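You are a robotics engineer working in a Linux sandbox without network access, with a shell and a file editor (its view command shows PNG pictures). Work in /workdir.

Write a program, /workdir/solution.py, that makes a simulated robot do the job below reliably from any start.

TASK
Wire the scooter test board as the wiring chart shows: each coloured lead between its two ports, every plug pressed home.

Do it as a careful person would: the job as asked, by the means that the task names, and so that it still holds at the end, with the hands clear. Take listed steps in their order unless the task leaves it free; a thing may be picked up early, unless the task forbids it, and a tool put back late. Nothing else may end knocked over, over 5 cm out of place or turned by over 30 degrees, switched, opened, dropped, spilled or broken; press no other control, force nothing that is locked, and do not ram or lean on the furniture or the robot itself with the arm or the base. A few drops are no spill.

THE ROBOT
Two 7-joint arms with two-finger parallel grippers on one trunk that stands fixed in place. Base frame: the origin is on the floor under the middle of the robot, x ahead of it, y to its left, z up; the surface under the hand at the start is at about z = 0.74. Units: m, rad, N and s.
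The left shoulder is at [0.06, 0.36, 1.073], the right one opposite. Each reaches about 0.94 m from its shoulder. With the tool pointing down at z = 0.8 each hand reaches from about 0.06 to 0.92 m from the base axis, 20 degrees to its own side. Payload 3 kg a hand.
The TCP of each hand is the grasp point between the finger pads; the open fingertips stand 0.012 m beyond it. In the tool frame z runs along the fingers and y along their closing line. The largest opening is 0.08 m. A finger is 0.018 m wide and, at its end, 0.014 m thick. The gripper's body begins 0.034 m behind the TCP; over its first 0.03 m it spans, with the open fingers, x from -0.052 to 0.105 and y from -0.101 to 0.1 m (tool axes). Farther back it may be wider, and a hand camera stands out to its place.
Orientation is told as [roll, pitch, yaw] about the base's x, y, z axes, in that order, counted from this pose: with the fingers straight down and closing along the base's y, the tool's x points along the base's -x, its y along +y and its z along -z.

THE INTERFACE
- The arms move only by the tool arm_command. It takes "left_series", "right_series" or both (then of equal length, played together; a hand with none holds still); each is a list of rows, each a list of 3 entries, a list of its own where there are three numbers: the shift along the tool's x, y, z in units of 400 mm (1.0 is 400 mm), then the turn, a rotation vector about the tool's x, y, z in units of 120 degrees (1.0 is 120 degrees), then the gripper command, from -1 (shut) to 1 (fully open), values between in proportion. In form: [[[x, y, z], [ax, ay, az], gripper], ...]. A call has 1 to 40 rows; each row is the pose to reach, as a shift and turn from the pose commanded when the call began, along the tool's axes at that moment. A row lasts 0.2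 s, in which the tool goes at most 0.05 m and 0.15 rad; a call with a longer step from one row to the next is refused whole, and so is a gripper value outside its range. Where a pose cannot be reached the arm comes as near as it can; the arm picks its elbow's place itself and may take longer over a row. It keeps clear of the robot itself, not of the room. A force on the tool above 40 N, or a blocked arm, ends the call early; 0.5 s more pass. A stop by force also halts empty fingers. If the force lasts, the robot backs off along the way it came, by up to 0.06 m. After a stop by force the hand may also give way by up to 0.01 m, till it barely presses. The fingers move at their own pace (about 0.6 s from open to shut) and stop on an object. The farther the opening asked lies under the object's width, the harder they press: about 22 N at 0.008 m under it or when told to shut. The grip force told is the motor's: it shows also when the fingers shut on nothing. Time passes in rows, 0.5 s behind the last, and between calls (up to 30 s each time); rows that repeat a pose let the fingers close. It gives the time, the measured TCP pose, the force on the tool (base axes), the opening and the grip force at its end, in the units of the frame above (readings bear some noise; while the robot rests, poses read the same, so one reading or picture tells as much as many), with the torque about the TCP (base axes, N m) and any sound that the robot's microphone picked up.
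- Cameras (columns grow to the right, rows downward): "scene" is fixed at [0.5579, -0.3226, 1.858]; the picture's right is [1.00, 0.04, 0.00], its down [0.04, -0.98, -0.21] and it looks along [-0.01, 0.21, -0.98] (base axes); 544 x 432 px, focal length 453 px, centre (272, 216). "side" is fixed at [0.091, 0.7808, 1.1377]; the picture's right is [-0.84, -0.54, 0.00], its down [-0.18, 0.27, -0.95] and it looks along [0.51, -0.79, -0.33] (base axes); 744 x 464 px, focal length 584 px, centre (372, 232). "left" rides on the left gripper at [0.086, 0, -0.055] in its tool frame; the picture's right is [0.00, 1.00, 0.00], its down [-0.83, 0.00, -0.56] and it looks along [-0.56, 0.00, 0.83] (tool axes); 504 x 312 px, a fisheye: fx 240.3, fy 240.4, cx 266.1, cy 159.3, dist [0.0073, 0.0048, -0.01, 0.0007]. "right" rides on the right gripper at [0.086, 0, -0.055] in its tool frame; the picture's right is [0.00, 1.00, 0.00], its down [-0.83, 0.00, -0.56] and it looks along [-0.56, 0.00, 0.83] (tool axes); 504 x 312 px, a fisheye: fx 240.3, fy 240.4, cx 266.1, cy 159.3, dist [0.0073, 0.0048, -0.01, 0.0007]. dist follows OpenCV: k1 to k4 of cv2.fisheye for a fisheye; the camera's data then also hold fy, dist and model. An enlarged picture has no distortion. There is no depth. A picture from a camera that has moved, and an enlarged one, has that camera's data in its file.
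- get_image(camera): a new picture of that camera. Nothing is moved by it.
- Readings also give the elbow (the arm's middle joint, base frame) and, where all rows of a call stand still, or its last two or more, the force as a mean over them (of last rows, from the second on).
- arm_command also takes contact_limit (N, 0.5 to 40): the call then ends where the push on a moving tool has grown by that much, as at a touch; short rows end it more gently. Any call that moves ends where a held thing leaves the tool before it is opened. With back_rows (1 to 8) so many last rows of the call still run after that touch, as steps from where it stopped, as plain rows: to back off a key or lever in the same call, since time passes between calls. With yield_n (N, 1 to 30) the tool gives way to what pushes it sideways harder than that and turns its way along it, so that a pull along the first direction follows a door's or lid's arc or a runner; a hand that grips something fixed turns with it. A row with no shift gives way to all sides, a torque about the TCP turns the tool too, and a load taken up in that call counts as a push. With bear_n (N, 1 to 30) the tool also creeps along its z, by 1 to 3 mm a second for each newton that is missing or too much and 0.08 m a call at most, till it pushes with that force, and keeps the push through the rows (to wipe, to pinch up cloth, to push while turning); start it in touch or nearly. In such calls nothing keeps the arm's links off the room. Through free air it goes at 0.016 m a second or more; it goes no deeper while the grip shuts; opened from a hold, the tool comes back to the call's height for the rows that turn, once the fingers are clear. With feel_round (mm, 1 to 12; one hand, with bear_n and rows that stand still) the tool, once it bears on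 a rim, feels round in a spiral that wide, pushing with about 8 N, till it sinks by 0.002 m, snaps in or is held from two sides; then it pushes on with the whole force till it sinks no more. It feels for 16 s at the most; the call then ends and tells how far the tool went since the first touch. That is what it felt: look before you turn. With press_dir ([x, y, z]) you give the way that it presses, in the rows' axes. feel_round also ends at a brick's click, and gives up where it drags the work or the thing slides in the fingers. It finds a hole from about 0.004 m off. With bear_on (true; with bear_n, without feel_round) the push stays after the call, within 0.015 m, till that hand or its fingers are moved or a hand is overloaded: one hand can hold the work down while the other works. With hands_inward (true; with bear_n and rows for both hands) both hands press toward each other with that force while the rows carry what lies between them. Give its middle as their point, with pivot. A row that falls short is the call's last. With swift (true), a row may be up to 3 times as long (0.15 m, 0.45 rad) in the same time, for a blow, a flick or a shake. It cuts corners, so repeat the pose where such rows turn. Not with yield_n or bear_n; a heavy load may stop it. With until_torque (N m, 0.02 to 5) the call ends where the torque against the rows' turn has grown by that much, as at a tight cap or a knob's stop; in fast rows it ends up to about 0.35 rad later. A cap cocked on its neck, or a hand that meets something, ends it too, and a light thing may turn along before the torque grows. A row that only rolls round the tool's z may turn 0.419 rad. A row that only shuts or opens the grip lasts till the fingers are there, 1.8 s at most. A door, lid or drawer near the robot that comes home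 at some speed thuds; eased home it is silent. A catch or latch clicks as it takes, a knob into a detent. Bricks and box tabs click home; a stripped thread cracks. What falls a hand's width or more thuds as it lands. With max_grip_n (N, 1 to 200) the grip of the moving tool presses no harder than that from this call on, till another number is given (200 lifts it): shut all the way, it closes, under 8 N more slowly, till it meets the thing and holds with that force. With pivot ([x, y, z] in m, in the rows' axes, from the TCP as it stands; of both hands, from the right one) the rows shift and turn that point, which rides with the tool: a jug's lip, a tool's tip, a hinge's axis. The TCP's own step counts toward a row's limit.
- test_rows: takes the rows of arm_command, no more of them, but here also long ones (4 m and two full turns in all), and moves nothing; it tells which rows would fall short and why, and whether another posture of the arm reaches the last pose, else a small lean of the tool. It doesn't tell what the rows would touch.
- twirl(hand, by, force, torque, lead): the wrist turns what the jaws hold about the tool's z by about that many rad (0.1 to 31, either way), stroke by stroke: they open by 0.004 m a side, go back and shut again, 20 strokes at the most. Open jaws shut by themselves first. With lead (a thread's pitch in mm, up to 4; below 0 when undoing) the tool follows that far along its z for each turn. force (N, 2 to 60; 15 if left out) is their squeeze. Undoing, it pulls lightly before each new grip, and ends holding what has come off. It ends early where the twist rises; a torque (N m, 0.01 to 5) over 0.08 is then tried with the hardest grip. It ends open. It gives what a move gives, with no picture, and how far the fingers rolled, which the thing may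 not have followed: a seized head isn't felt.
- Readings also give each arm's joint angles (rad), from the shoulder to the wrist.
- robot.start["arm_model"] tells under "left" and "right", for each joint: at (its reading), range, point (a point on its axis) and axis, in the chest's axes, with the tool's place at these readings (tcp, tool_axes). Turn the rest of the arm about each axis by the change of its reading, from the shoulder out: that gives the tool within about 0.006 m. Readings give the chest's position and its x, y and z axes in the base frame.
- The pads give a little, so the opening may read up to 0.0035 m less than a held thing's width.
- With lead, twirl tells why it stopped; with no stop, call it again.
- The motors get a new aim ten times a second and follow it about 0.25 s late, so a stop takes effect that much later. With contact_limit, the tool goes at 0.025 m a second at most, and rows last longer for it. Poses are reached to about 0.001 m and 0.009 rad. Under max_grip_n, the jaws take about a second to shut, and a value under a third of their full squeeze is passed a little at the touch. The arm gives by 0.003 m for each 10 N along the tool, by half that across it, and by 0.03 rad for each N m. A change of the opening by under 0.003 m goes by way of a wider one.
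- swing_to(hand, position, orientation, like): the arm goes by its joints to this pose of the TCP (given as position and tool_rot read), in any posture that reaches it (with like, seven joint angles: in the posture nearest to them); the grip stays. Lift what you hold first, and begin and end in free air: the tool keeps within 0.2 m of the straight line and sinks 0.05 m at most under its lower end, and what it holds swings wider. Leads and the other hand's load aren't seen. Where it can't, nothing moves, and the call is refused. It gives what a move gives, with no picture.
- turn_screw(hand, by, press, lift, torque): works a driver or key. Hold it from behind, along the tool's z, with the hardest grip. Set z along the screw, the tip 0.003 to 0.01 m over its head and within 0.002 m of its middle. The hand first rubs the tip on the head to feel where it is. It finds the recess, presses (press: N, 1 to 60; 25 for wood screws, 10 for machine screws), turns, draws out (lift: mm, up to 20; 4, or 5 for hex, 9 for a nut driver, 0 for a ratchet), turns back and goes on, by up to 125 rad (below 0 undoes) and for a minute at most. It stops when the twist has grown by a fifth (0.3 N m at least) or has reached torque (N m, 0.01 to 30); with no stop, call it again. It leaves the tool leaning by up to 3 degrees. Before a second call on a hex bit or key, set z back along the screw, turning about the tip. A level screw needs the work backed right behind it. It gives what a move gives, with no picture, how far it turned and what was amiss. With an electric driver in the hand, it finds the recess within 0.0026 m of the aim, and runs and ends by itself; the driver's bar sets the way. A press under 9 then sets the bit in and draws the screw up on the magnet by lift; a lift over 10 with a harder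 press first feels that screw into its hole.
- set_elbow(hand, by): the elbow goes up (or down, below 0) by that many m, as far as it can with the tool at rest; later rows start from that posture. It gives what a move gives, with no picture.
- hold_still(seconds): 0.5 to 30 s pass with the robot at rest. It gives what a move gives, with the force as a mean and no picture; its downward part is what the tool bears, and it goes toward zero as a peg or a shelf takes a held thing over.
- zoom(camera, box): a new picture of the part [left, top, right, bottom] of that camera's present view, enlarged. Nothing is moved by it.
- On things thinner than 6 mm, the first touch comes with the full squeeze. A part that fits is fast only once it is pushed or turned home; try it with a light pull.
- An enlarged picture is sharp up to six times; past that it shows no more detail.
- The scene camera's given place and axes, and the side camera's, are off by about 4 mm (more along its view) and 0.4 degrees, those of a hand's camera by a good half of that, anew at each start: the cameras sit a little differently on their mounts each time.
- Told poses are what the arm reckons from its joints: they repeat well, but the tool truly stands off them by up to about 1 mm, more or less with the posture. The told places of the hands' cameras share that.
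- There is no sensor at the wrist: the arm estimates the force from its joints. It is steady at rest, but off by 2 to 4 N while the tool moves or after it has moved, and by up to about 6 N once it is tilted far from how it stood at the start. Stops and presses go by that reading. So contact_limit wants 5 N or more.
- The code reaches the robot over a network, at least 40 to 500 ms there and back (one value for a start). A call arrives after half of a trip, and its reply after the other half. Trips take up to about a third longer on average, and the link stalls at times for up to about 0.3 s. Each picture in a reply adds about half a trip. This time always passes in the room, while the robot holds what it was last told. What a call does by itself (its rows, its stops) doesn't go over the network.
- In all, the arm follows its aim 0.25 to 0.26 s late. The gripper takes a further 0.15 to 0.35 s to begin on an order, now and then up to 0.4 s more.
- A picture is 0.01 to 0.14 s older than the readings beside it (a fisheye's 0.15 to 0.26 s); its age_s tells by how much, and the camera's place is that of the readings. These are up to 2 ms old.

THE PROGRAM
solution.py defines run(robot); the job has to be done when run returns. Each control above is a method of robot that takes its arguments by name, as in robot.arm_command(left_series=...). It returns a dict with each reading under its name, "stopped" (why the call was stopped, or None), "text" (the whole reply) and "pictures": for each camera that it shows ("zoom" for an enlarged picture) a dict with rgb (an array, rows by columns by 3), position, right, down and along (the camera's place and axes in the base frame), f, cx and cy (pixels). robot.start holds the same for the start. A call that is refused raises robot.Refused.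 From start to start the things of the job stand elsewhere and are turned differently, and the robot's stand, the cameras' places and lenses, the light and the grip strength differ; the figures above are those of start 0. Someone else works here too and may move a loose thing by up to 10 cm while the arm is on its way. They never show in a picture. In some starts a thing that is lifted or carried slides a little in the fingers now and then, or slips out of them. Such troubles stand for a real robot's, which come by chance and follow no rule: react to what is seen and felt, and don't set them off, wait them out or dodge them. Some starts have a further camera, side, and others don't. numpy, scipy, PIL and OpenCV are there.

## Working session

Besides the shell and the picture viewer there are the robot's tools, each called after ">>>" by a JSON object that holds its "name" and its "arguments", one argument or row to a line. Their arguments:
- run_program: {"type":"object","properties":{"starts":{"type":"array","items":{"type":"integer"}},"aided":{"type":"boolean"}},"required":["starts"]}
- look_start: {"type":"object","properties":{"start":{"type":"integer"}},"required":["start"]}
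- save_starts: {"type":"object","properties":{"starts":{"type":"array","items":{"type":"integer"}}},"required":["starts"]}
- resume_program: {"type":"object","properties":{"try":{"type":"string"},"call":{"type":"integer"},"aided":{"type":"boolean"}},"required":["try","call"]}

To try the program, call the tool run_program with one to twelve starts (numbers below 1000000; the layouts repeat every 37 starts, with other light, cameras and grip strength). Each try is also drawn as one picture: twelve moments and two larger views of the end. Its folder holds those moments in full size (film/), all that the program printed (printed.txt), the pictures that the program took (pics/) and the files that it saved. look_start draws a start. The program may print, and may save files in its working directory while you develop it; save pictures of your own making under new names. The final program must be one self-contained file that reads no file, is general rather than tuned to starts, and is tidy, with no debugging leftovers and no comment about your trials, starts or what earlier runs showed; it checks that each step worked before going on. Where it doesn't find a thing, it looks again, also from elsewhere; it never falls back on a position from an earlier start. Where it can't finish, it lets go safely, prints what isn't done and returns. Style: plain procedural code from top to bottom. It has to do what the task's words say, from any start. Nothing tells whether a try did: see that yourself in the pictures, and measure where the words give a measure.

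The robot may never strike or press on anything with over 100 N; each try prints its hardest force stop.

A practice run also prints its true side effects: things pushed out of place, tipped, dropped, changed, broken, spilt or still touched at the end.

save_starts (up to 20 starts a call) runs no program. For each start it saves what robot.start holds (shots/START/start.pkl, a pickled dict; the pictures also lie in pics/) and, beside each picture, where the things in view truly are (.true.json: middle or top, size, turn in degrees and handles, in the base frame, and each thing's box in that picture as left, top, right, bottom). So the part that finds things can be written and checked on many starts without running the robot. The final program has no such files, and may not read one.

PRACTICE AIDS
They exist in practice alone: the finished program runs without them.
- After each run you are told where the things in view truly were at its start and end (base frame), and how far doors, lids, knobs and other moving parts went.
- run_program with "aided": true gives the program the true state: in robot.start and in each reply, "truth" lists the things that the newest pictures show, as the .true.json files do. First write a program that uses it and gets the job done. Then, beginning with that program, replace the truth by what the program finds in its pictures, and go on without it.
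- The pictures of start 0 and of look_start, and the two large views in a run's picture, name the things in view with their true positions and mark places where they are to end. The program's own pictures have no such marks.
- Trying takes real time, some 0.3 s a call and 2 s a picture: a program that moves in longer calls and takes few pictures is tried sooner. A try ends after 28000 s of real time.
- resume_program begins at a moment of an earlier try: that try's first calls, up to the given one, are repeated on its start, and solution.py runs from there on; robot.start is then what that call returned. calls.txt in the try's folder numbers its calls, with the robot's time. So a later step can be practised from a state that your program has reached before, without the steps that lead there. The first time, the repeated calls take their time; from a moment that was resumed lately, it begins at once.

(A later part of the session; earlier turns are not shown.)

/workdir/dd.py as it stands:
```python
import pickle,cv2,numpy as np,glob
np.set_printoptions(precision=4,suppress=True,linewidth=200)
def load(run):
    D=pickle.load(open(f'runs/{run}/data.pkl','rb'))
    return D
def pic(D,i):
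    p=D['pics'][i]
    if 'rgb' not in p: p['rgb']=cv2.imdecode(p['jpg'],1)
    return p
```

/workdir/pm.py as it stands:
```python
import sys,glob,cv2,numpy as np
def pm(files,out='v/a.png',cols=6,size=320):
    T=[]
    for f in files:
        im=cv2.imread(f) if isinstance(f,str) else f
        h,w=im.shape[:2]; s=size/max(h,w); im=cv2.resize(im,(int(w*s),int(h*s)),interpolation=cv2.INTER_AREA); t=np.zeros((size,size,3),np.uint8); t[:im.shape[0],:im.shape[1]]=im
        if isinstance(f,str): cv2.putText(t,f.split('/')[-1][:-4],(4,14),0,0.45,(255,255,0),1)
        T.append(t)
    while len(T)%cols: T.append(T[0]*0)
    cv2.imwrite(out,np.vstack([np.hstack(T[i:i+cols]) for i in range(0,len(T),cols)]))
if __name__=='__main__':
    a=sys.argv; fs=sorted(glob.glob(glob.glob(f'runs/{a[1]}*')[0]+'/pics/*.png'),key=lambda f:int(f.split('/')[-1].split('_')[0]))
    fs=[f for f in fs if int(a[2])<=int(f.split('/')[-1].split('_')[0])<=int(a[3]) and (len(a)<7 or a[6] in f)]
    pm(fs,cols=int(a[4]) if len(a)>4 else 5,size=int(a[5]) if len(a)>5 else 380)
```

```bash
cd /workdir; cat src/d_pick.py
```

```text
# ---------------------------------------------------------------- taking a lead off the table

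# Where to look for a lead: the hand, the place in the board's frame and the hand's pitch.
AREAS = [('left', (0.02, 0.35, -BOARD_HEIGHT), 15), ('right', (0.02, -0.35, -BOARD_HEIGHT), 15),
         ('left', (0.09, 0.38, -BOARD_HEIGHT), 5), ('right', (0.09, -0.34, -BOARD_HEIGHT), 5)]


def survey(area):
    hand, place, pitch = area
    state['opening'][hand] = 0.08
    move({hand: [viewpoint(hand, on_board(place), turn(Y, pitch) @ TOOL_DOWN, 0.32)], OTHER[hand]: [rest_pose(OTHER[hand])]})
    state['tag'] = 'survey'  #D
    picture = state['surveys'][area] = without_fingers(look_at(hand, on_board(place), 0.42), hand)
    return picture


def spot_lying(area, colour, standing):
    """Likely plugs of this colour in the latest picture of an area, leaving out those off the table."""
    picture = state['surveys'][area]
    spots = spot_plugs(picture, colour, standing[..., 2], on_board(area[1]) + Z * BODY_RADIUS, np.eye(3), 0.48, range(0, 180, 10))
    return [spot for spot in spots if np.all(np.abs(from_board(spot[1])[:2] - [0.045, 0.03]) < [0.225, 0.525])]


def onto_ground(picture, points, height):
    """Points moved along their lines of sight to that height over the board or, beside it, over the table."""
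    pixels = project(picture, points)
    high, low = (on_level(picture, pixels, state['board'][2] - drop + height) for drop in (0, BOARD_HEIGHT))
    return np.where(over_board(high)[..., None], high, low)


def find_lead(colour):
    """Area after area in which the lead shows: the hand, its picture and map, and the plugs with their cables."""
    def promise(area):
        if area not in state['surveys']:
            return 0
        spots = spot_lying(area, colour, standing_out(state['surveys'][area], colour))
        return spots[0][0] if spots else 0

    first = max(AREAS[:2], key=promise)
    for area in [first] + [a for a in AREAS if a != first]:
        hand, picture, ends = area[0], survey(area), []
        standing = standing_out(picture, colour)
        for value, point, axis in spot_lying(area, colour, standing)[:4]:
            point = onto_ground(picture, point, BODY_RADIUS)
            close = look_at(hand, point, 0.09)
            state['fit'] = 'spot'  #D
            plug, score = max((fit_plug(colour, [close], (point + way * BODY / 2, way), np.cross(Z, way), (0.003, 0.0015, 0.0002), (6, 4))
                               for way in (axis, -axis)), key=lambda fit: fit[1])
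            cable, length = trace_cable(picture, standing, plug)
            log('spot', colour, '%.2f %.2f %.1f' % (value, score, length), len(cable), from_board(plug[0]))  #D
            if score + min(length, 12) / 40 > LYING_SCORE and length > 2 and has_colour(close, colour, plug[0] - plug[1] * BODY / 2):
                ends.append((plug, close, onto_ground(picture, cable, 0.002)))
            if len(ends) == 2:
                break
        if ends:
            yield hand, picture, standing, ends


def cross_grasp(plug, approach, depth, angle):
    """The pose that holds a plug's front end across the fingers, its pin toward the camera."""
    shoulder, direction = plug
    axes = frame(approach - direction * (approach @ direction), direction) @ turn(Y, -angle)
    return shoulder - axes[:, 2] * depth, axes


def finger_points(opening):
    outline = [(opening / 2 + y, z) for y, z in ((0, FINGERTIP), (0.0145, FINGERTIP), (0.016, -0.005), (0.023, -0.014), (0.036, -0.03))]
    return np.array([(x, side * y, z) for x in (-0.009, 0.009) for side in (-1, 1) for y, z in outline])


def lying_grasp(plug, angle):
    """A cross grasp from above, with the fingertips just clear of what the plug lies on."""
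    position, axes = cross_grasp(plug, -Z, 0.008, angle)
    lowest = (position + finger_points(0) @ axes.T)[:, 2].min()
    return position + Z * max(0, min(ground(plug[0]), state['board'][2]) + 0.0015 - lowest), axes


def clutter_map(picture, ends):
    """Where leads other than the one with these ends lie in the picture."""
    grey = cv2.GaussianBlur(np.log(picture['rgb'].mean(2, dtype=np.float32) + 4), (0, 0), 0.9)
    coloured = np.max([standing_out(picture, colour)[..., 2] for colour in COLOURS], 0) > 0.55
    outlined = cv2.morphologyEx(np.sqrt(cv2.blur(picture['rgb'], (3, 3)).astype(np.float32)), cv2.MORPH_GRADIENT, np.ones((9, 9)))
    dark = cv2.morphologyEx(grey, cv2.MORPH_BLACKHAT, np.ones((9, 9))) > 0.4
    clutter = ((coloured & (outlined.max(2) > 1.2)) | dark).astype(np.uint8)
    for (shoulder, direction), _, cable in ends:
        for points, radius in ((cable, 0.004), (shoulder + np.linspace(0.005, -0.03, 7)[:, None] * direction, 0.009)):
            pixels = project(picture, points).round().astype(int)
            sizes = 2 * radius * picture['f'] / ((points - picture['position']) @ picture['axes'][:, 2])
            for start, end, size in zip(pixels.tolist(), pixels[1:].tolist(), sizes):
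                cv2.line(clutter, start, end, 0, max(1, round(size)))
    return dict(picture, clutter=cv2.GaussianBlur(clutter.astype(np.float32), (0, 0), 1))


def cluttered(picture, points):
    return sample_at(picture['clutter'], project(picture, points)[None]).mean()


def pose_cost(hand, position, axes, opening):
    """How bad a pose for a grasp is: endless where the hand would hit something, high where it failed before."""
    points = position + np.vstack([HAND_POINTS, finger_points(opening)]) @ axes.T
    reach = np.linalg.norm((position - SHOULDER[hand])[:2])
    if np.any(points[:, 2] < ground(points)) or not 0.26 < reach < 0.78:
        return np.inf
    tries = sum(np.linalg.norm(position - tried) < 0.02 for tried in state['tried'])
    return 0.2 * abs(to_numbers(hand, position, axes)[5]) + 2 * tries + 20 * max(0, reach - 0.72)


def grasp_cost(picture, position, axes, opening):
    """The cost of the pose, and more where the fingers would meet other leads."""
    swept = grid(position + axes @ [-0.011, -opening / 2 - 0.014, 0.009], axes[:, 0] * 0.002, axes[:, 1] * (opening + 0.028) / 29, 12, 30)
    return pose_cost(picture['hand'], position, axes, opening) + 40 * cluttered(picture, swept.reshape(-1, 3))


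def plug_grasps(picture, plug):
    """Ways to take a lying plug across the fingers, with their costs."""
    for angle in (10, 3):
        position, axes = lying_grasp(plug, angle)
        yield (grasp_cost(picture, position, axes, PLUG_OPENING) + 0.04 * (10 - angle),
               dict(position=position, axes=axes, opening=PLUG_OPENING, plug=plug, angle=angle))


def cable_grasps(picture, standing, plug, cable):
    """Ways to pinch the cable that leaves this plug, with their costs; where another runs along it, both might come."""
    for i in range(3, len(cable) - 3):
        onward = unit((cable[i + 2] - cable[i - 2]) * [1, 1, 0])
        behind, heading = (i + 1) * CABLE_STEP, np.arctan2(onward[1], onward[0])
        clearly = cable_score(picture, standing, cable[i - 2:i + 3], np.full(5, heading)).mean()
        can_drag = behind < 0.1 and plug[1][0] < -0.5 and cable[:i + 3, 2].max() < state['board'][2]
        beside = cable[max(0, i - 8):i + 9, None] + np.linspace(-0.009, 0.009, 13)[:, None] * np.cross(Z, onward)
        cost = (20 * max(0, min(behind, CABLE - behind) - 0.04) + 2 * (1 - clearly) + (0 if can_drag else 2.5)
                + 2 * (np.ptp(cable[max(0, i - 12):i + 12, 2]) > 0.01) + 60 * cluttered(picture, beside.reshape(-1, 3)))
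        for way, skew in itertools.product((1, -1), (0, -20, 20, -40, 40)):
            position, axes = cable[i] + Z * (FINGERTIP - 0.0015), frame(-Z, turn(Z, skew) @ onward * way)
            opening = 0.013 + 0.0005 * abs(skew)
            yield (cost + (skew / 35) ** 2 + grasp_cost(picture, position, axes, opening),
                   dict(position=position, axes=axes, opening=opening, point=cable[i], onward=onward, end=plug if can_drag else None,
                        square=frame(-Z, onward * way), hang=(max(behind, CABLE - behind) + 0.03, -90 * way * np.sign(CABLE / 2 - behind))))


def in_all(views, name, points):
    """The least that a map of any of the views shows at the points."""
    rows = points.reshape(-1, points.shape[-2], 3)
    return np.min([sample_at(view[name], project(view, rows)) for view in views], 0).reshape(points.shape[:-1])


def board_views(colour, hand):
    """This hand's half of the board from four sides, with maps of the thin things of this colour."""
    aim, views = on_board([0, SIDE[hand] * 0.1, 0.02]), []
    state['opening'][hand] = 0.08
    rest(*HANDS)
    for lean, pitch in ((20, -8), (-15, -8), (-15, 20), (20, 20)):
        go(hand, *viewpoint(hand, aim, tool(hand, lean) @ turn(Y, pitch), 0.29))
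        state['tag'] = 'board'  #D
        views.append(thin_things(without_fingers(look_at(hand, aim, 0.34), hand), colour))
    rest(hand)
    return views


def thin_things(picture, colour):
    thin = cv2.morphologyEx(standing_out(picture, colour)[..., 2], cv2.MORPH_TOPHAT, cv2.getStructuringElement(cv2.MORPH_ELLIPSE, (11, 11)))
    return dict(clutter_map(picture, []), thin=cv2.GaussianBlur(thin, (0, 0), 1))


def raised_grasps(views):
    """Ways to pinch a cable that lies over the plugs on the board, at the height where all views agree on it."""
    hand, opening = views[0]['hand'], 0.014
    level = grid(np.array([-0.12, SIDE[hand] * 0.1 - 0.15, 0]), X * 0.0015, Y * 0.0015, 160, 200)
    space = on_board(level + np.arange(0.002, 0.1, 0.002)[:, None, None, None] * Z)
    scores = in_all(views, 'thin', space)
    ways = np.array([turn(Z, heading) @ turn(Y, slope) @ X for heading in range(0, 180, 10) for slope in range(-45, 46, 15)])
    fingers = np.array([(x, side * y, z) for side in (1, -1) for x in (-0.008, 0, 0.008)
                        for y in np.arange(0.006, 0.023, 0.002) for z in np.arange(-0.02, 0.013, 0.004)])
    for point in space[(scores > 0.3) & (scores == maximum_filter(scores, (11, 5, 5)))][:300]:
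        along = in_all(views, 'thin', point + ways[:, None] * np.linspace(-0.009, 0.009, 9)[:, None]).mean(1)
        way = ways[along.argmax()]
        position = np.r_[point[:2], max(point[2] + 0.001, min(ground(point), state['board'][2]) + FINGERTIP + 0.0005)]
        for sign in (1, -1):
            axes = frame(-Z, way * sign)
            cost = (pose_cost(hand, position, axes, opening) + 30 * in_all(views, 'clutter', position + fingers @ axes.T).mean()
                    + 6 * (1 - along.max()) + 3 * way[2] ** 2 + 60 * max(0, state['board'][2] + 0.05 - point[2]))
            if along.max() > 0.37:
                yield cost, dict(position=position, axes=axes, opening=opening, point=point, onward=way, hang=(0.22, 90), hand=hand)


def cheapest(options):
    return min(options, key=lambda option: option[0], default=(np.inf, None))


def drag_targets(picture, pinch):
    """Poses in which the pinching hand could leave the plug pointing at the robot, with their costs."""
    shoulder, direction = pinch['end']
    heading = -state['board_axes'][:, 0]
    rotation = frame(Z, heading) @ frame(Z, direction).T
    _, y, z = from_board(shoulder)
    for ahead, aside in itertools.product(np.arange(-0.162, -0.07, 0.015), np.arange(-0.12, 0.121, 0.008)):
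        target = on_board([ahead, y + aside, z])
        position, axes = target + rotation @ (pinch['position'] - shoulder), rotation @ pinch['square']
        shift = position - pinch['position']
        twist = to_numbers(picture['hand'], position, axes)[5] - to_numbers(picture['hand'], position, pinch['axes'])[5]
        if not 0.22 < abs(y + aside) < 0.47 or shift[0] > 0.005 or np.linalg.norm(target - shoulder) < 0.02 or abs(twist) > 2:
            continue
        room = grid(target + heading * 0.02 - Y * 0.04, -heading * 0.003, Y * 0.002, 20, 41).reshape(-1, 3)
        cost = max(cheapest(plug_grasps(picture, (target + Y * miss, heading)))[0] for miss in (-0.012, 0.012))
        cost += 20 * cluttered(picture, room) + grasp_cost(picture, position, axes, 0.012) + 8 * np.linalg.norm(shift)
        yield cost, (position, axes)


def come_near(hand, grasp):
    """Bring the open fingers over the grasp, and take a picture of it."""
    position, axes = grasp['position'], grasp['axes']
    state['opening'][hand] = grasp['opening']
    x, y, z = from_board(position)
    move({hand: [(on_board([min(x, 0.1), np.clip(y, -0.35, 0.4), z + 0.16]), axes), (position + Z * (0.1 if z > 0 else 0.06), axes)]})
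    return look_at(hand, position - Z * 0.008, 0.1)


def come_down(hand, position, axes, beyond):
    go(hand, position + Z * 0.03, axes, 0.6)
    go(hand, position + Z * 0.016, axes, 0.4)
    reply = push(hand, position - Z * beyond, 7, 0.008)
    log('down', '%.4f' % (pose(hand)[0][2] - position[2]), reply[hand + '_force'])  #D
    if pose(hand)[0][2] > position[2] + 0.0025:
        raise RuntimeError('the fingers met something on the way down')
    if reply['stopped']:
        go(hand, pose(hand)[0] + Z * 0.0005, axes)


def take_plug(colour, hand, grasp, earlier):
    close, raised = come_near(hand, grasp), grasp['position'][2] > state['board'][2]
    state['fit'] = 'table'  #D
    plug, score = fit_plug(colour, [earlier, close], grasp['plug'], np.cross(Z, grasp['plug'][1]),
                           (0.0015, 0.0015, 0.001), (3, 15 if raised else 6), 0.025 if raised else 0.006)
    if score < LYING_SCORE - 0.25 or not has_colour(close, colour, plug[0] - plug[1] * BODY / 2):
        raise RuntimeError('the plug is no longer where it was seen')
    come_down(hand, *lying_grasp(plug, grasp['angle']), 0)
    close_on(hand, 'cross', plug)


def take_cable(colour, hand, grasp):
    close = shrunk(come_near(hand, grasp), 0.35)
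    onward = grasp['onward']
    shifts = np.arange(-0.012, 0.0121, 0.0005)[:, None] * unit(np.cross(Z, onward))
    points = (grasp['point'] + shifts[:, None] + np.linspace(-0.006, 0.006, 7)[:, None] * onward).reshape(-1, 3)
    scores = cable_score(close, standing_out(close, colour), points, np.full(len(points), np.arctan2(onward[1], onward[0])))
    scores = np.convolve(scores.reshape(-1, 7).mean(1), np.ones(5) / 5, 'same') - 12 * np.linalg.norm(shifts, axis=1)
    log('cable', colour, '%.2f' % scores.max(), shifts[scores.argmax()])  #D
    if scores.max() < 0.2:
        raise RuntimeError('the cable is no longer where it was seen')
    come_down(hand, grasp['position'] + shifts[scores.argmax()], grasp['axes'], 0.0005 * (1 + state['mishaps']))
    close_on(hand, 'cable')
    state['hang'][hand] = grasp['hang']


def drag(hand, position, axes):
    """Carry the pinched end of a lead low over the table, and leave it there."""
    start, start_axes = pose(hand)
    move({hand: [(start + Z * 0.045, start_axes), (position + Z * 0.045 - X * 0.015, axes), (position + Z * 0.002, axes)]}, 0.35)
    let_go(hand, 0.016)
    go(hand, position + Z * 0.08, axes, 0.6)


def lift(hand):
    """Raise the lead until it hangs free; where there is room the hand tips, so that a pinched cable gets no kink."""
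    position, axes = pose(hand)
    x, y, _ = from_board(position)
    y = np.clip(y, -0.35, 0.4)
    trails_to_robot = axes[0, 0] * state['hang'][hand][1] > 45
    tipped = turn(Y, -50) @ axes if state['hold'][hand] == 'cable' and trails_to_robot else axes
    move({hand: [(position + Z * 0.06, axes), (on_board([np.clip(x, -0.06, 0.08), y, 0.17]), tipped),
                 (on_board([0.01, y, 0.35]), tipped)]}, 0.7)


def lay_down(hand):
    """Lay the lead that hangs from this hand on a free strip of the table."""
    picture = clutter_map(state['surveys'][AREAS[HANDS.index(hand)]], [])
    y = min(SIDE[hand] * np.arange(0.29, 0.385, 0.01), key=lambda y: cluttered(
        picture, on_board(grid(np.array([-0.15, y - 0.03, -BOARD_HEIGHT]), X * 0.004, Y * 0.002, 60, 31)).reshape(-1, 3)))
    move({hand: [(on_board([0.02, y, 0.38]), TOOL_DOWN)], OTHER[hand]: [rest_pose(OTHER[hand])]}, 0.7)
    move({hand: [(on_board([x, y, z]), TOOL_DOWN) for x, z in ((0.13, 0.29), (0.02, 0.12), (-0.11, 0.012))]}, 0.5)
    let_go(hand, 0.04)
    go(hand, on_board([-0.14, y, 0.2]), TOOL_DOWN, 0.7)


def pick_off_board(colour):
    cost, grasp = cheapest(option for hand in HANDS for option in raised_grasps(board_views(colour, hand)))
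    if cost > 12:
        state['mishaps'] += 2
        raise RuntimeError('the lead is not to be seen where it can be taken')
    log('grasp raised', colour, grasp['hand'], '%.2f' % cost, from_board(grasp['point']), grasp['onward'])  #D
    state['tried'].append(grasp['position'])
    take_cable(colour, grasp['hand'], grasp)
    lift(grasp['hand'])


def pick_up(colour, may_wait):
    """Lift the lead by a plug, or make room for that first. False if it had better wait for its neighbours to go."""
    for hand, picture, standing, ends in find_lead(colour):
        picture = clutter_map(picture, ends)
        cost, grasp = cheapest(option for plug, _, _ in ends for option in plug_grasps(picture, plug))
        log('plug cost', '%.2f' % cost)  #D
        if cost > EASY_GRASP:
            on_top = any(over_board(cable).any() for _, _, cable in ends)
            if on_top and state['mishaps'] % 2:
                return pick_off_board(colour)
            pinch_cost, pinch = cheapest(option for plug, _, cable in ends for option in cable_grasps(picture, standing, plug, cable))
            log('pinch cost', '%.2f' % pinch_cost)  #D
            if may_wait and pinch_cost > EASY_GRASP and not (state['mishaps'] and on_top):
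                return False
            if pinch_cost + EASY_GRASP < cost:
                cost, grasp = pinch_cost, pinch
        if cost < np.inf and (cost < EASY_GRASP or not over_board(grasp['position'])):
            break
    else:
        return pick_off_board(colour)
    log('grasp', colour, hand, '%.2f' % cost, from_board(grasp['position']), grasp.get('angle'), grasp.get('hang'), grasp['opening'])  #D
    cost, target = cheapest(drag_targets(picture, grasp) if grasp.get('end') and state['drags'] < 3 else [])
    state['tried'].append(grasp['position'])
    if 'plug' in grasp:
        take_plug(colour, hand, grasp, next(close for plug, close, _ in ends if plug is grasp['plug']))
    else:
        take_cable(colour, hand, grasp)
    if cost < np.inf:
        log('drag', '%.2f' % cost, from_board(target[0]))  #D
        state['drags'] += 1
        drag(hand, *target)
    else:
        lift(hand)
    return True
```

```bash
cd /workdir; cat src/e_flow.py
```

```text
# ---------------------------------------------------------------- passing plugs from hand to hand

def held_plug(hand, at=None):
    """Where the plug in this hand is, by its last measured place in the fingers."""
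    position, axes = at or pose(hand)
    shoulder, direction = state['in_hand'][hand]
    return position + axes @ shoulder, axes @ direction


def note_plug(hand, plug):
    position, axes = pose(hand)
    state['in_hand'][hand] = ((plug[0] - position) @ axes * [1, 0, 1], unit(plug[1] @ axes * [1, 0, 1]))
    log('in hand', hand, state['in_hand'][hand][0][::2] * 1000, '%.1f deg' % np.degrees(np.arctan2(*state['in_hand'][hand][1][::2])), width(hand))  #D


def close_on(hand, kind, plug=None):
    """Shut the fingers, and check that what is between them is as thick as it should be."""
    for _ in range(2):
        set_fingers(hand, 0)
        if not state['reply']['stopped']:
            break
    low, high = HOLD_WIDTHS[kind]
    if not low < width(hand) < high:
        raise RuntimeError(f'the {hand} hand closed to {width(hand):.4f} m, which is not a {kind} hold')
    state['hold'][hand], state['catches'] = kind, 0
    state['hang'][hand] = (0.25 if kind == 'along' else 0.305, 90)
    if plug:
        note_plug(hand, plug)


def let_go(hand, opening):
    state['hold'][hand] = None
    set_fingers(hand, opening)


def draw_back(hand, distance):
    position, axes = pose(hand)
    go(hand, position - axes[:, 2] * distance)


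def give_up_grip(hand, reason):
    """From now on this hand only holds the lead up; its plug has to be taken anew."""
    state['hold'][hand] = 'cable'
    raise RuntimeError(reason)


def work_spot(y, height):
    return np.array([np.clip(state['board'][0] - 0.03, 0.51, 0.6), state['board'][1] / 2 + y, state['board'][2] + height])


def present_pose(hand, point):
    return point, tool(hand, 48, -90)


def along_grasp(giver, plug, back):
    """The pose that has a presented plug along the fingers, with the TCP that far behind its shoulder."""
    shoulder, direction = plug
    return shoulder - direction * back, frame(direction, -pose(giver)[1][:, 2])


def hand_over(colour, giver, place):
    """The other hand takes the giver's plug from behind, along its fingers."""
    taker = OTHER[giver]
    state['opening'][taker] = 0.04
    shoulder, direction = held_plug(giver, present_pose(giver, place))
    middle = shoulder - direction * 0.012
    move({giver: [present_pose(giver, place)], taker: [viewpoint(taker, middle, tool(taker, 55, 0), 0.22)]})
    raise_elbow(taker)
    pictures = [look_at(taker, middle, 0.08)]
    position, axes = along_grasp(giver, held_plug(giver), 0.07)
    move({taker: [(position + axes @ [0.025, 0, -0.04], axes), (position, axes)]})
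    pictures += [look_at(hand, middle, 0.07) for hand in (taker, giver)]
    state['fit'] = 'cross'  #D
    for wide in (1, 3):
        plug, score = fit_plug(colour, pictures, held_plug(giver), pose(giver)[1][:, 1], (0.003 * wide, 0.001, 0.003 * wide), (1, 8 * wide))
        if score > HELD_SCORE:
            break
    note_plug(giver, plug)
    shoulder, direction = state['in_hand'][giver]
    back = max(0.023, (shoulder[0] + 0.009) / direction[0] + 0.016)
    if score < HELD_SCORE - 0.15 or back > 0.032 or not -0.8 < direction[2] < 0.1:
        give_up_grip(giver, 'the plug does not sit well across the fingers')
    plug = plug[0], held_plug(giver)[1]
    go_exactly(taker, *along_grasp(giver, plug, back), 0.5)
    close_on(taker, 'along', plug)
    let_go(giver, 0.03)
    draw_back(giver, 0.09)


def still_picture(hand, point, size):
    """A picture of the place, once nothing swings in it any more."""
    picture = look_at(hand, point, size)
    for wait in (0.5, 1.8, 2.3, 2.8, 3.3, 3.8, 4.3):
        state['robot'].hold_still(seconds=wait)
        log_call({}, state['reply'])  #D
        earlier, picture = picture, look_at(hand, point, size)
        change = cv2.GaussianBlur(picture['rgb'].astype(np.float32) - earlier['rgb'], (0, 0), 2)
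        moved = np.mean(np.abs(change - np.median(change, (0, 1))).max(2) > 14)
        log('moved', '%.4f' % moved)  #D
        if moved < 0.001:
            break
    return picture


def find_hanging(colour, views, middle):
    """The plug that hangs about the middle in two pictures, each given with the way that it looks."""
    spots = []
    for picture, way in views:
        coloured = likeness(cv2.blur(picture['rgb'], (3, 3)), colour) * 0.6
        found = spot_plugs(picture, colour, coloured, middle, frame(way, -Z), 0.24, range(-60, 61, 10))
        spots += [(rank - value, point, axis, picture, way) for rank, (value, point, axis) in enumerate(found[:5])]
    best = (None, 0)
    for _, point, axis, picture, way in sorted(spots, key=lambda spot: spot[0]):
        pictures = [picture] + [other for other, _ in views if other is not picture]
        state['fit'] = 'hang'  #D
        fit = fit_plug(colour, pictures, (point + axis * BODY / 2, axis), np.cross(way, axis), (0.003, 0.0015, 0.0002), (5, 18), 0.035)
        best = max(best, fit, key=lambda fit: fit[1])
        if best[1] > HANGING_SCORE + 0.22:
            break
    if best[1] < HANGING_SCORE:
        raise RuntimeError('no plug is seen hanging')
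    return best[0]


def catch(colour, holder):
    """Let the lead hang from one hand, and take the hanging plug across the fingers of the other."""
    catcher, side = OTHER[holder], SIDE[holder]
    length, twist = state['hang'][holder]
    middle = work_spot(side * 0.06, 0.3)
    swivel, share = ((0, 1), (45, 1), (0, 0.5), (-30, 0.75))[state['catches'] % 4]
    state['catches'] += 1
    swivel = turn(Z, side * swivel)
    ahead = -side * (0.05 if state['hold'][holder] == 'along' else 0)
    aslant = turn(Z, -side * 35)
    state['opening'][catcher] = 0.05
    move({holder: [(middle + swivel @ [0, ahead, length], swivel @ tool(holder, 55, twist * share))],
          catcher: [viewpoint(catcher, middle, aslant @ tool(catcher, 50, -90), 0.26)]}, 0.7)
    state['tag'] = 'hang'  #D
    views = [(still_picture(catcher, middle, 0.24), aslant @ Y * side)]
    go(catcher, *viewpoint(catcher, middle, tool(catcher, 50, -90), 0.25))
    raise_elbow(catcher)
    state['tag'] = 'hang'  #D
    views.append((look_at(catcher, middle, 0.24), Y * side))
    plug = find_hanging(colour, views, middle)
    closer = look_at(catcher, plug[0] - plug[1] * BODY / 2, 0.08)
    state['fit'] = 'hang2'  #D
    plug, score = fit_plug(colour, [views[0][0], closer], plug, X, (0.002, 0.002, 0.004), (4, 8))
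    log('hanging', plug[0] - middle, plug[1])  #D
    grasps = [cross_grasp(plug, turn(Z, -side * azimuth) @ Y * side, 0.004, angle) for azimuth, angle in ((0, 14), (20, 9), (40, 4))]
    position, axes = min(grasps, key=lambda grasp: max(grasp[1][2, 2], 0.5))
    awkward = plug[1][2] > -0.5 or plug[1][1] * side > 0.58 or position[2] - 0.28 * axes[2, 2] < state['board'][2] + 0.09
    if score < HANGING_SCORE or awkward:
        raise RuntimeError('the plug does not hang so that it can be taken')
    go(catcher, position - axes[:, 2] * 0.07, axes)
    go_exactly(catcher, position, axes, 0.6)
    close_on(catcher, 'cross', plug)
    if state['hold'][holder] == 'cross':
        state['hold'][holder] = 'cable'


def set_free(hand):
    """Let go of the lead, which hangs from the other hand or stands in its port."""
    keeper = OTHER[hand]
    if state['hold'][keeper] and not any(c == state['colour'] for c in state['seated'].values()):
        middle = work_spot(0, 0.38)
        gap = np.clip(np.linalg.norm(pose(hand)[0] - pose(keeper)[0]) - 0.06, 0.08, 0.16)
        move({keeper: [(middle, tool(keeper, 60, -90 if state['hold'][keeper] == 'cross' else 90))],
              hand: [(middle + [0, SIDE[hand] * gap, 0.04], pose(hand)[1])]}, 0.7)
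    let_go(hand, 0.05)
    draw_back(hand, 0.06)


# ---------------------------------------------------------------- plugging in

def standing_plug(colour, pictures, port):
    """The pose of the plug that the pictures show standing in the port, or None."""
    state['fit'] = 'seated'  #D
    plug, score = fit_plug(colour, pictures, (on_board(PORTS[port]), -Z), X, (0.004, 0.0005, 0.0005), (1, 1))
    return plug if score > SEATED_SCORE else None


def leave_standing(hand):
    """Let go of a plug in its port. Its cable bends away from the robot, so the fingers slip off it the other way."""
    position, axes = pose(hand)
    let_go(hand, 0.022)
    move({hand: [(position + [-0.026, 0, 0.036], axes), (position + [-0.026, 0, 0.065], axes),
                 (position + [-0.02, SIDE[hand] * 0.05, 0.15], TOOL_DOWN)]}, 0.6)


def insert(colour, hand, port):
    """Press the plug that is held along the fingers home in the port."""
    helper, side = OTHER[hand], SIDE[hand]
    socket = on_board(PORTS[port])
    above = (socket + Z * 0.1, TOOL_DOWN)
    aside = present_pose(helper, socket + [0, -side * 0.16, 0.145])
    if pose(hand)[0][2] < socket[2] + 0.12:
        move({hand: [above], helper: [aside]}, 0.6)
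    elif state['hold'][helper]:
        middle = (pose(helper)[0] + aside[0]) / 2 + Z * 0.02
        move({hand: [(middle + [0, side * 0.15, 0.12], tool(hand, 25, 40)), above],
              helper: [(middle, tool(helper, 65, -90)), aside]}, 0.8)
    else:
        move({hand: [(pose(hand)[0] + Z * 0.01, pose(hand)[1]), above], helper: [(aside[0] + Z * 0.04, aside[1]), aside]}, 0.8)
    guess = held_plug(hand)
    own, other = (look_at(h, guess[0] - guess[1] * 0.008, 0.07) for h in (hand, helper))
    other = without_fingers(other, hand)
    state['fit'] = 'along'  #D
    for wide in (1, 3):
        plug, score = fit_plug(colour, [own, dict(other, weight=2 * other['weight'])], guess, Y,
                               (0.003 * wide, 0.0007, 0.002 * wide), (1, 5 * wide))
        if score > HELD_SCORE:
            break
    note_plug(hand, plug)
    shoulder, direction = state['in_hand'][hand]
    lean = np.degrees(np.arcsin(direction[0]))
    if abs(lean) > 16 or shoulder[2] < FINGERTIP + 0.003 or state['misses'] >= 3:
        state['misses'] = 0
        give_up_grip(hand, 'the plug does not sit well along the fingers')
    axes = TOOL_DOWN @ turn(Y, np.clip(lean, -3, 3) - lean)
    state['tag'] = 'socket'  #D
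    picture = look_at(hand, socket, 0.07)
    pixel = find_sockets(picture).get(port)
    log('socket', port, None if pixel is None else (on_level(picture, pixel, socket[2]) - socket)[:2] * 1000)  #D
    if pixel is not None:
        socket = socket + np.clip(on_level(picture, pixel, socket[2]) - socket, -0.002, 0.002) / 2
    home = socket - axes @ shoulder
    if state['misses']:
        start = home + turn(Z, 180 * state['misses']) @ X * 0.014 + Z * (PIN + 0.002)
        move({hand: [(start + Z * 0.03, axes), (start, axes)]}, 0.3)
    go_exactly(hand, home + Z * (PIN + (0.002 if state['misses'] else 0.006)), axes, 0.5)
    snaps = [bear_down(hand, feel_round=4), bear_down(hand)]
    log('insert', port, (pose(hand)[0] - home) * 1000, state['reply'][hand + '_force'], 'snap' if any(snaps) else None, snaps)  #D
    if not any(snaps) or pose(hand)[0][2] > home[2] + 0.003:
        state['misses'] += 1
        go(hand, home + Z * 0.04, axes, 0.3)
        raise RuntimeError('the plug did not snap home')
    state['misses'] = 0
    state['seated'][port] = colour
    leave_standing(hand)
    if 'pop' in str(state['reply'].get('heard')) and standing_plug(colour, [look_at(hand, socket + Z * 0.01, 0.08)], port) is None:
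        del state['seated'][port]
        raise RuntimeError('the plug came out again')


def grip_standing(port, shoulder):
    """Take the plug that stands in a port along the fingers of the nearer hand."""
    hand = min(HANDS, key=lambda hand: reach_to(hand, [port]))
    state['opening'][hand] = 0.025
    move({hand: [(shoulder + Z * 0.22, TOOL_DOWN)], OTHER[hand]: [rest_pose(OTHER[hand])]})
    go_exactly(hand, shoulder + Z * 0.065, TOOL_DOWN, 0.6)
    if push(hand, shoulder + Z * 0.025, 10, 0.02)['stopped']:
        raise RuntimeError('the fingers met something on the way down')
    del state['seated'][port]
    close_on(hand, 'along', (shoulder, -Z))
    return hand


def unplug(port):
    log('unplug', port)  #D
    hand = grip_standing(port, on_board(PORTS[port]))
    go(hand, on_board(PORTS[port]) + Z * 0.05, TOOL_DOWN, 0.2)
    go(hand, on_board(PORTS[port]) + Z * 0.3, TOOL_DOWN, 0.5)


def press_again(port):
    log('press again', port)  #D
    colour = state['seated'][port]
    hand = grip_standing(port, state['doubtful'][port])
    go(hand, on_board(PORTS[port]) + Z * (pose(hand)[0][2] - state['board'][2]), TOOL_DOWN)
    bear_down(hand, feel_round=4)
    bear_down(hand)
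    log('pressed', pose(hand)[0] - on_board(PORTS[port]))  #D
    state['seated'][port] = colour
    if pose(hand)[0][2] < state['board'][2] + 0.028:
        del state['doubtful'][port]
    leave_standing(hand)


# ---------------------------------------------------------------- the job

def attempt(step, *arguments):
    """Carry out a step; None if it went wrong."""
    try:
        return step(*arguments) is not False
    except (RuntimeError, state['robot'].Refused) as error:
        print(f'{step.__name__}: {error}')
        log('MISHAP', state.get('colour'), error)  #D
        snapshot()  #D
        return None


def back_off(hand):
    """Draw an empty hand back from whatever it is at, to where it has room."""
    set_fingers(hand, max(width(hand), 0.02))
    position, axes = pose(hand)
    go(hand, position - axes[:, 2] * [1, 1, axes[2, 2] < 0] * 0.08, axes, 0.7)
    x, y, z = from_board(pose(hand)[0])
    if z < 0.2 and not state['hold'][OTHER[hand]]:
        go(hand, on_board([min(x, 0.08), np.clip(y, -0.35, 0.4), 0.2]), pace=0.7)
    rest(hand)


def regroup():
    """After a mishap: note what the hands still hold, and draw the empty ones back."""
    for hand in HANDS:
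        if state['hold'][hand] and width(hand) < HOLD_WIDTHS[state['hold'][hand]][0]:
            state['hold'][hand] = 'cable' if width(hand) > HOLD_WIDTHS['cable'][0] else None
    for hand in HANDS:
        if not state['hold'][hand]:
            attempt(back_off, hand)


def reach_to(hand, ports):
    """How far out the hand has to go for these ports; the other one needs room beside it."""
    if hand == 'left' and PORTS[ports, 1].min() < -0.03:
        return np.inf
    return np.linalg.norm((on_board(PORTS[ports]) - SHOULDER[hand])[:, :2], axis=1).max()


def holding(kind):
    return next((hand for hand in HANDS if state['hold'][hand] == kind), None)


def next_step(colour, ports, may_wait):
    """Take the lead one step further, from whatever the hands now hold."""
    along, cross, cable = holding('along'), holding('cross'), holding('cable')
    free = [port for port in ports if port not in state['seated']]
    log('step', colour, dict(state['hold']), free)  #D
    if cable and (state['hold'][OTHER[cable]] or len(free) == 1):
        return set_free(cable)
    if along and (cross or len(free) == 1):
        return insert(colour, along, max(free, key=lambda port: PORTS[port, 1] * SIDE[along]))
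    if along or cable:
        return catch(colour, along or cable)
    if cross and len(free) == 1:
        return hand_over(colour, cross, pose(cross)[0])
    if cross and reach_to(OTHER[cross], ports) <= max(0.76, reach_to(cross, ports)):
        return hand_over(colour, cross, work_spot(0, 0.38))
    if cross:
        return catch(colour, cross)
    if len(free) == 1:
        return unplug(next(port for port in ports if port not in free))
    return pick_up(colour, may_wait)


def put_aside(ports):
    """Leave a lead that would not go in on the table, where it is in nobody's way."""
    seated = [port for port in ports if port in state['seated']]
    holders = [hand for hand in HANDS if state['hold'][hand]]
    if holders and (seated or len(holders) == 2):
        set_free(holders[-1])
    if seated:
        unplug(seated[0])
    for hand in HANDS:
        if state['hold'][hand]:
            lay_down(hand)


def clear_hands():
    for hand in HANDS:
        if state['hold'][hand]:
            let_go(hand, 0.04)
    low = [hand for hand in HANDS if pose(hand)[0][2] < state['board'][2] + 0.25]
    if low:
        move({hand: [(pose(hand)[0] + Z * 0.08, pose(hand)[1])] for hand in low})
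    rest(*HANDS)


def wire(colour, ports, may_wait):
    """Wire one lead: True when it is in, False if it had better wait, None if it went wrong."""
    state.update(colour=colour, misses=0, drags=0, catches=0, mishaps=0)
    outcome = True
    while any(port not in state['seated'] for port in ports) and outcome is not False:
        outcome = attempt(next_step, colour, ports, may_wait)
        if outcome is None:
            state['mishaps'] += 1
            regroup()
            if state['mishaps'] >= 5:
                attempt(put_aside, ports)
                break
    attempt(clear_hands)
    return outcome


def wire_all(wiring):
    """Wire the leads that are not in yet: back row first, since each loop lies over the ports behind it."""
    def span(colour):
        return PORTS[wiring[colour], 1].min() - 0.005, PORTS[wiring[colour], 1].max() + 0.005

    pending = sorted((c for c in wiring if any(port not in state['seated'] for port in wiring[c])),
                     key=lambda c: (-PORTS[wiring[c], 0].sum(), np.ptp(span(c))))
    pending = [c for c in pending if not ONLY or c in ONLY]  #D
    failures, waiting = [], set()
    while pending:
        ready = [c for i, c in enumerate(pending) if not any(span(c)[0] < span(b)[1] and span(b)[0] < span(c)[1] for b in pending[:i])]
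        fresh = [c for c in ready if c not in waiting]
        colour = (fresh or ready)[0]
        outcome = wire(colour, wiring[colour], bool(fresh))
        snapshot()  #D
        waiting = set() if outcome else waiting | {colour}
        if outcome is None:
            failures.append(colour)
        if outcome or failures.count(colour) == 2:
            pending.remove(colour)


def doubtful_ports():
    """Look at the plugs from the front; the ports whose plug is not seen fully home, with where to grip it."""
    doubtful = {}
    for hand in HANDS:
        pictures, aim = [], on_board([0, SIDE[hand] * 0.1, 0.01])
        state['opening'][hand] = 0.08
        for twist, pitch in ((0, -12), (-40, -5)):
            go(hand, *viewpoint(hand, aim, tool(hand, 0, twist) @ turn(Y, pitch), 0.33))
            state['tag'] = 'inspect'  #D
            pictures.append(look_at(hand, aim, 0.24))
        rest(hand)
        for port, colour in state['seated'].items():
            if PORTS[port, 1] * SIDE[hand] > 0:
                plug = standing_plug(colour, pictures, port)
                if plug is None:
                    doubtful[port] = on_board(PORTS[port])
                elif plug[0][2] > state['board'][2] + 0.003:
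                    doubtful[port] = plug[0] - plug[1] * [0.02, 0.02, 0]
    return doubtful


def check_plugs():
    """Feel each plug that looks wrong: it is pressed home, found to be out, or stays in doubt."""
    state['doubtful'] = doubtful_ports()
    for port in list(state['doubtful']):
        if attempt(press_again, port) is None:
            regroup()
        attempt(clear_hands)


def prepare():
    find_board()
    calibrate()
    state['wiring'] = read_chart()
    for area in AREAS[:2]:
        survey(area)


def run(robot):
    start = robot.start
    state.update(robot=robot, reply=start, seated={}, doubtful={}, in_hand={}, hang={}, lens={}, surveys={}, tried=[],
                 hold={h: None for h in HANDS}, opening={h: 0.08 for h in HANDS},
                 mount={h: np.zeros(7) for h in HANDS}, balance={h: np.ones(3) for h in HANDS})
    for hand in HANDS:
        lens = remount(start['pictures'][hand], np.zeros(7))
        state['lens'][hand] = dict(lens, axes=pose(hand)[1].T @ lens['axes'])
    if not (attempt(prepare) or attempt(prepare)):
        print('Not done: no lead is wired.')
        return
    for _ in range(3):
        wire_all(state['wiring'])
        attempt(check_plugs)
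        missing = [colour for colour, ports in state['wiring'].items()
                   if any(port not in state['seated'] or port in state['doubtful'] for port in ports)]
        missing = [c for c in missing if not ONLY or c in ONLY]  #D
        if not missing:
            break
    attempt(clear_hands)
    print('Not done: these leads are not home in both ports: ' + ', '.join(missing) if missing else 'All leads are wired.')
```

```bash
cd /workdir; cat src/z_debug.py; cat sp.py; ls runs | tail -15; ls runs/026_start121 runs/026_start121/film
```

```text
import pickle, time
np.set_printoptions(precision=4, suppress=True, linewidth=220)
DATA = dict(pics=[], fits=[], calls=[])
T0 = time.time()
class _L:
    def write(s, t): open('log.txt', 'a').write(t)
    def flush(s): pass
LOG = _L()
def log(*a):
    print('[%d %.0fs %.0fr]' % (len(DATA['calls']) + len(DATA['pics']) + state.get('snaps', 0), state['reply']['time'], time.time() - T0), *a, file=LOG, flush=True)
def log_call(arguments, r):
    DATA['calls'].append({k: v for k, v in r.items() if k not in ('pictures', 'arm_model', 'truth')})
    extra = [l for l in r['text'].split('\n') if l.strip() and not l.startswith(('left_', 'right_', 'time', 'chest', 'truth', 'left joints', 'right joints', 'stopped', 'heard: snap')) and 'stops so far' not in l]
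    if extra or r['stopped']:
        log('   ', str(r['stopped'])[:110], [e[:300] for e in extra], *[(h, r[h + '_position'], r[h + '_force'], r[h + '_width'], r[h + '_joint angles']) for h in HANDS if h + '_series' in arguments])
def log_picture(p, r):
    p['truth'] = r.get('truth', []); p['index'] = len(DATA['pics'])
    DATA['pics'].append(dict({k: v for k, v in p.items() if k != 'rgb'}, jpg=cv2.imencode('.jpg', p['rgb'], [1, 97, cv2.IMWRITE_JPEG_SAMPLING_FACTOR, cv2.IMWRITE_JPEG_SAMPLING_FACTOR_444])[1], tag=state.pop('tag', None),
                             poses={h: pose(h) for h in HANDS}, widths={h: width(h) for h in HANDS}, time=state['reply']['time'], seated=dict(state['seated'])))
def snapshot():
    if SNAP:
        state['snaps'] = state.get('snaps', 0) + 1
        state['robot'].get_image(camera='side' if 'side' in state['robot'].start['pictures'] else 'scene')
def save_data():
    DATA['state'] = {k: v for k, v in state.items() if k not in ('robot', 'reply')}
    pickle.dump(DATA, open('data.pkl', 'wb'))
    log('real time', time.time() - T0)
def log_fit(colour, pictures, guess, spread, plug, score, maps):
    tag = state.get('fit')
    if 'index' not in pictures[0] or 'nolog' in state: return
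    each = [float(match(p, m, plug[0][None], plug[1][None])[0]) for p, m in zip(pictures, maps)]
    middle = plug[0] - plug[1] * 0.013
    true = [np.array(t['centre']) for p in pictures[-1:] for t in p['truth'] if t['name'] == colour + ' plug']
    true = min(true, key=lambda c: np.linalg.norm(c - middle)) if true else None
    DATA['fits'].append(dict(tag=tag, colour=colour, pics=[p['index'] for p in pictures], weights=[None if 'weight' not in p else cv2.resize(np.float32(p['weight']), (126, 126)).astype(np.float16) for p in pictures], guess=guess, spread=spread, plug=plug, score=score, each=each, true=true))
    log('fit', tag, colour, '%.2f' % score, np.round(each, 2), 'moved', np.round((plug[0] - guess[0]) * 1000, 1), '%.0f deg' % np.degrees(np.arccos(min(1, plug[1] @ guess[1]))), '' if true is None else 'err %.1f' % (1000 * np.linalg.norm(middle - true)))
_run = run
def run(robot):
    try:
        _run(robot)
    finally:
        snapshot(); state['surveys'] = 0; save_data()
_attempt = attempt
def attempt(step, *a):
    if time.time() - T0 > CAP: raise TimeoutError('debug cap')
    return _attempt(step, *a)
CAP = 6500
# sp.py cols size run:tag:t0:t1 ...   pictures by tag/time
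from dd import *
from pm import pm
import sys
ims=[]
for spec in sys.argv[3:]:
    run,tag,a,b=spec.split(':'); D=load(run); last=None
    for p in D['pics']:
        if float(a)<=p['time']<=float(b) and (not tag or p['tag'] in tag.split(',')):
            im=pic(D,p['index'])['rgb'][...,::-1].copy(); cv2.putText(im,f'{run[9:]} {p["hand"][0]} {p["tag"] or ""} {p["time"]:.0f}s #{p["index"]}',(4,24),0,.8,(255,255,0),2); ims.append(im)
pm(ims[:36],cols=int(sys.argv[1]),size=int(sys.argv[2]))
023_start124
024_start123
025_start123
026_start121
026_start122
026_start125
026_start126
026_start128
026_start130
026_start131
026_start134
026_start135
026_start138
026_start156
026_start160
runs/026_start121:
calls.txt
data.pkl
film
film.png
log.txt
pics
printed.txt
solution.py

runs/026_start121/film:
00_0s.png
01_47s.png
02_85s.png
03_139s.png
04_197s.png
05_307s.png
06_424s.png
07_611s.png
08_718s.png
09_893s.png
10_1046s.png
11_1238s.png
```

```bash
cd /workdir; python3 sp.py 4 480 $(for s in 121 122 125 126 128 130; do echo 026_start$s:inspect:0:9999; done); cp v/a.png v/a1.png; python3 sp.py 4 480 $(for s in 131 134 135 138 156 160; do echo 026_start$s:inspect:0:9999; done); cp v/a.png v/a2.png; cat pm.py
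```

```text
import sys,glob,cv2,numpy as np
def pm(files,out='v/a.png',cols=6,size=320):
    T=[]
    for f in files:
        im=cv2.imread(f) if isinstance(f,str) else f
        h,w=im.shape[:2]; s=size/max(h,w); im=cv2.resize(im,(int(w*s),int(h*s)),interpolation=cv2.INTER_AREA); t=np.zeros((size,size,3),np.uint8); t[:im.shape[0],:im.shape[1]]=im
        if isinstance(f,str): cv2.putText(t,f.split('/')[-1][:-4],(4,14),0,0.45,(255,255,0),1)
        T.append(t)
    while len(T)%cols: T.append(T[0]*0)
    cv2.imwrite(out,np.vstack([np.hstack(T[i:i+cols]) for i in range(0,len(T),cols)]))
if __name__=='__main__':
    a=sys.argv; fs=sorted(glob.glob(glob.glob(f'runs/{a[1]}*')[0]+'/pics/*.png'),key=lambda f:int(f.split('/')[-1].split('_')[0]))
    fs=[f for f in fs if int(a[2])<=int(f.split('/')[-1].split('_')[0])<=int(a[3]) and (len(a)<7 or a[6] in f)]
    pm(fs,cols=int(a[4]) if len(a)>4 else 5,size=int(a[5]) if len(a)>5 else 380)
```

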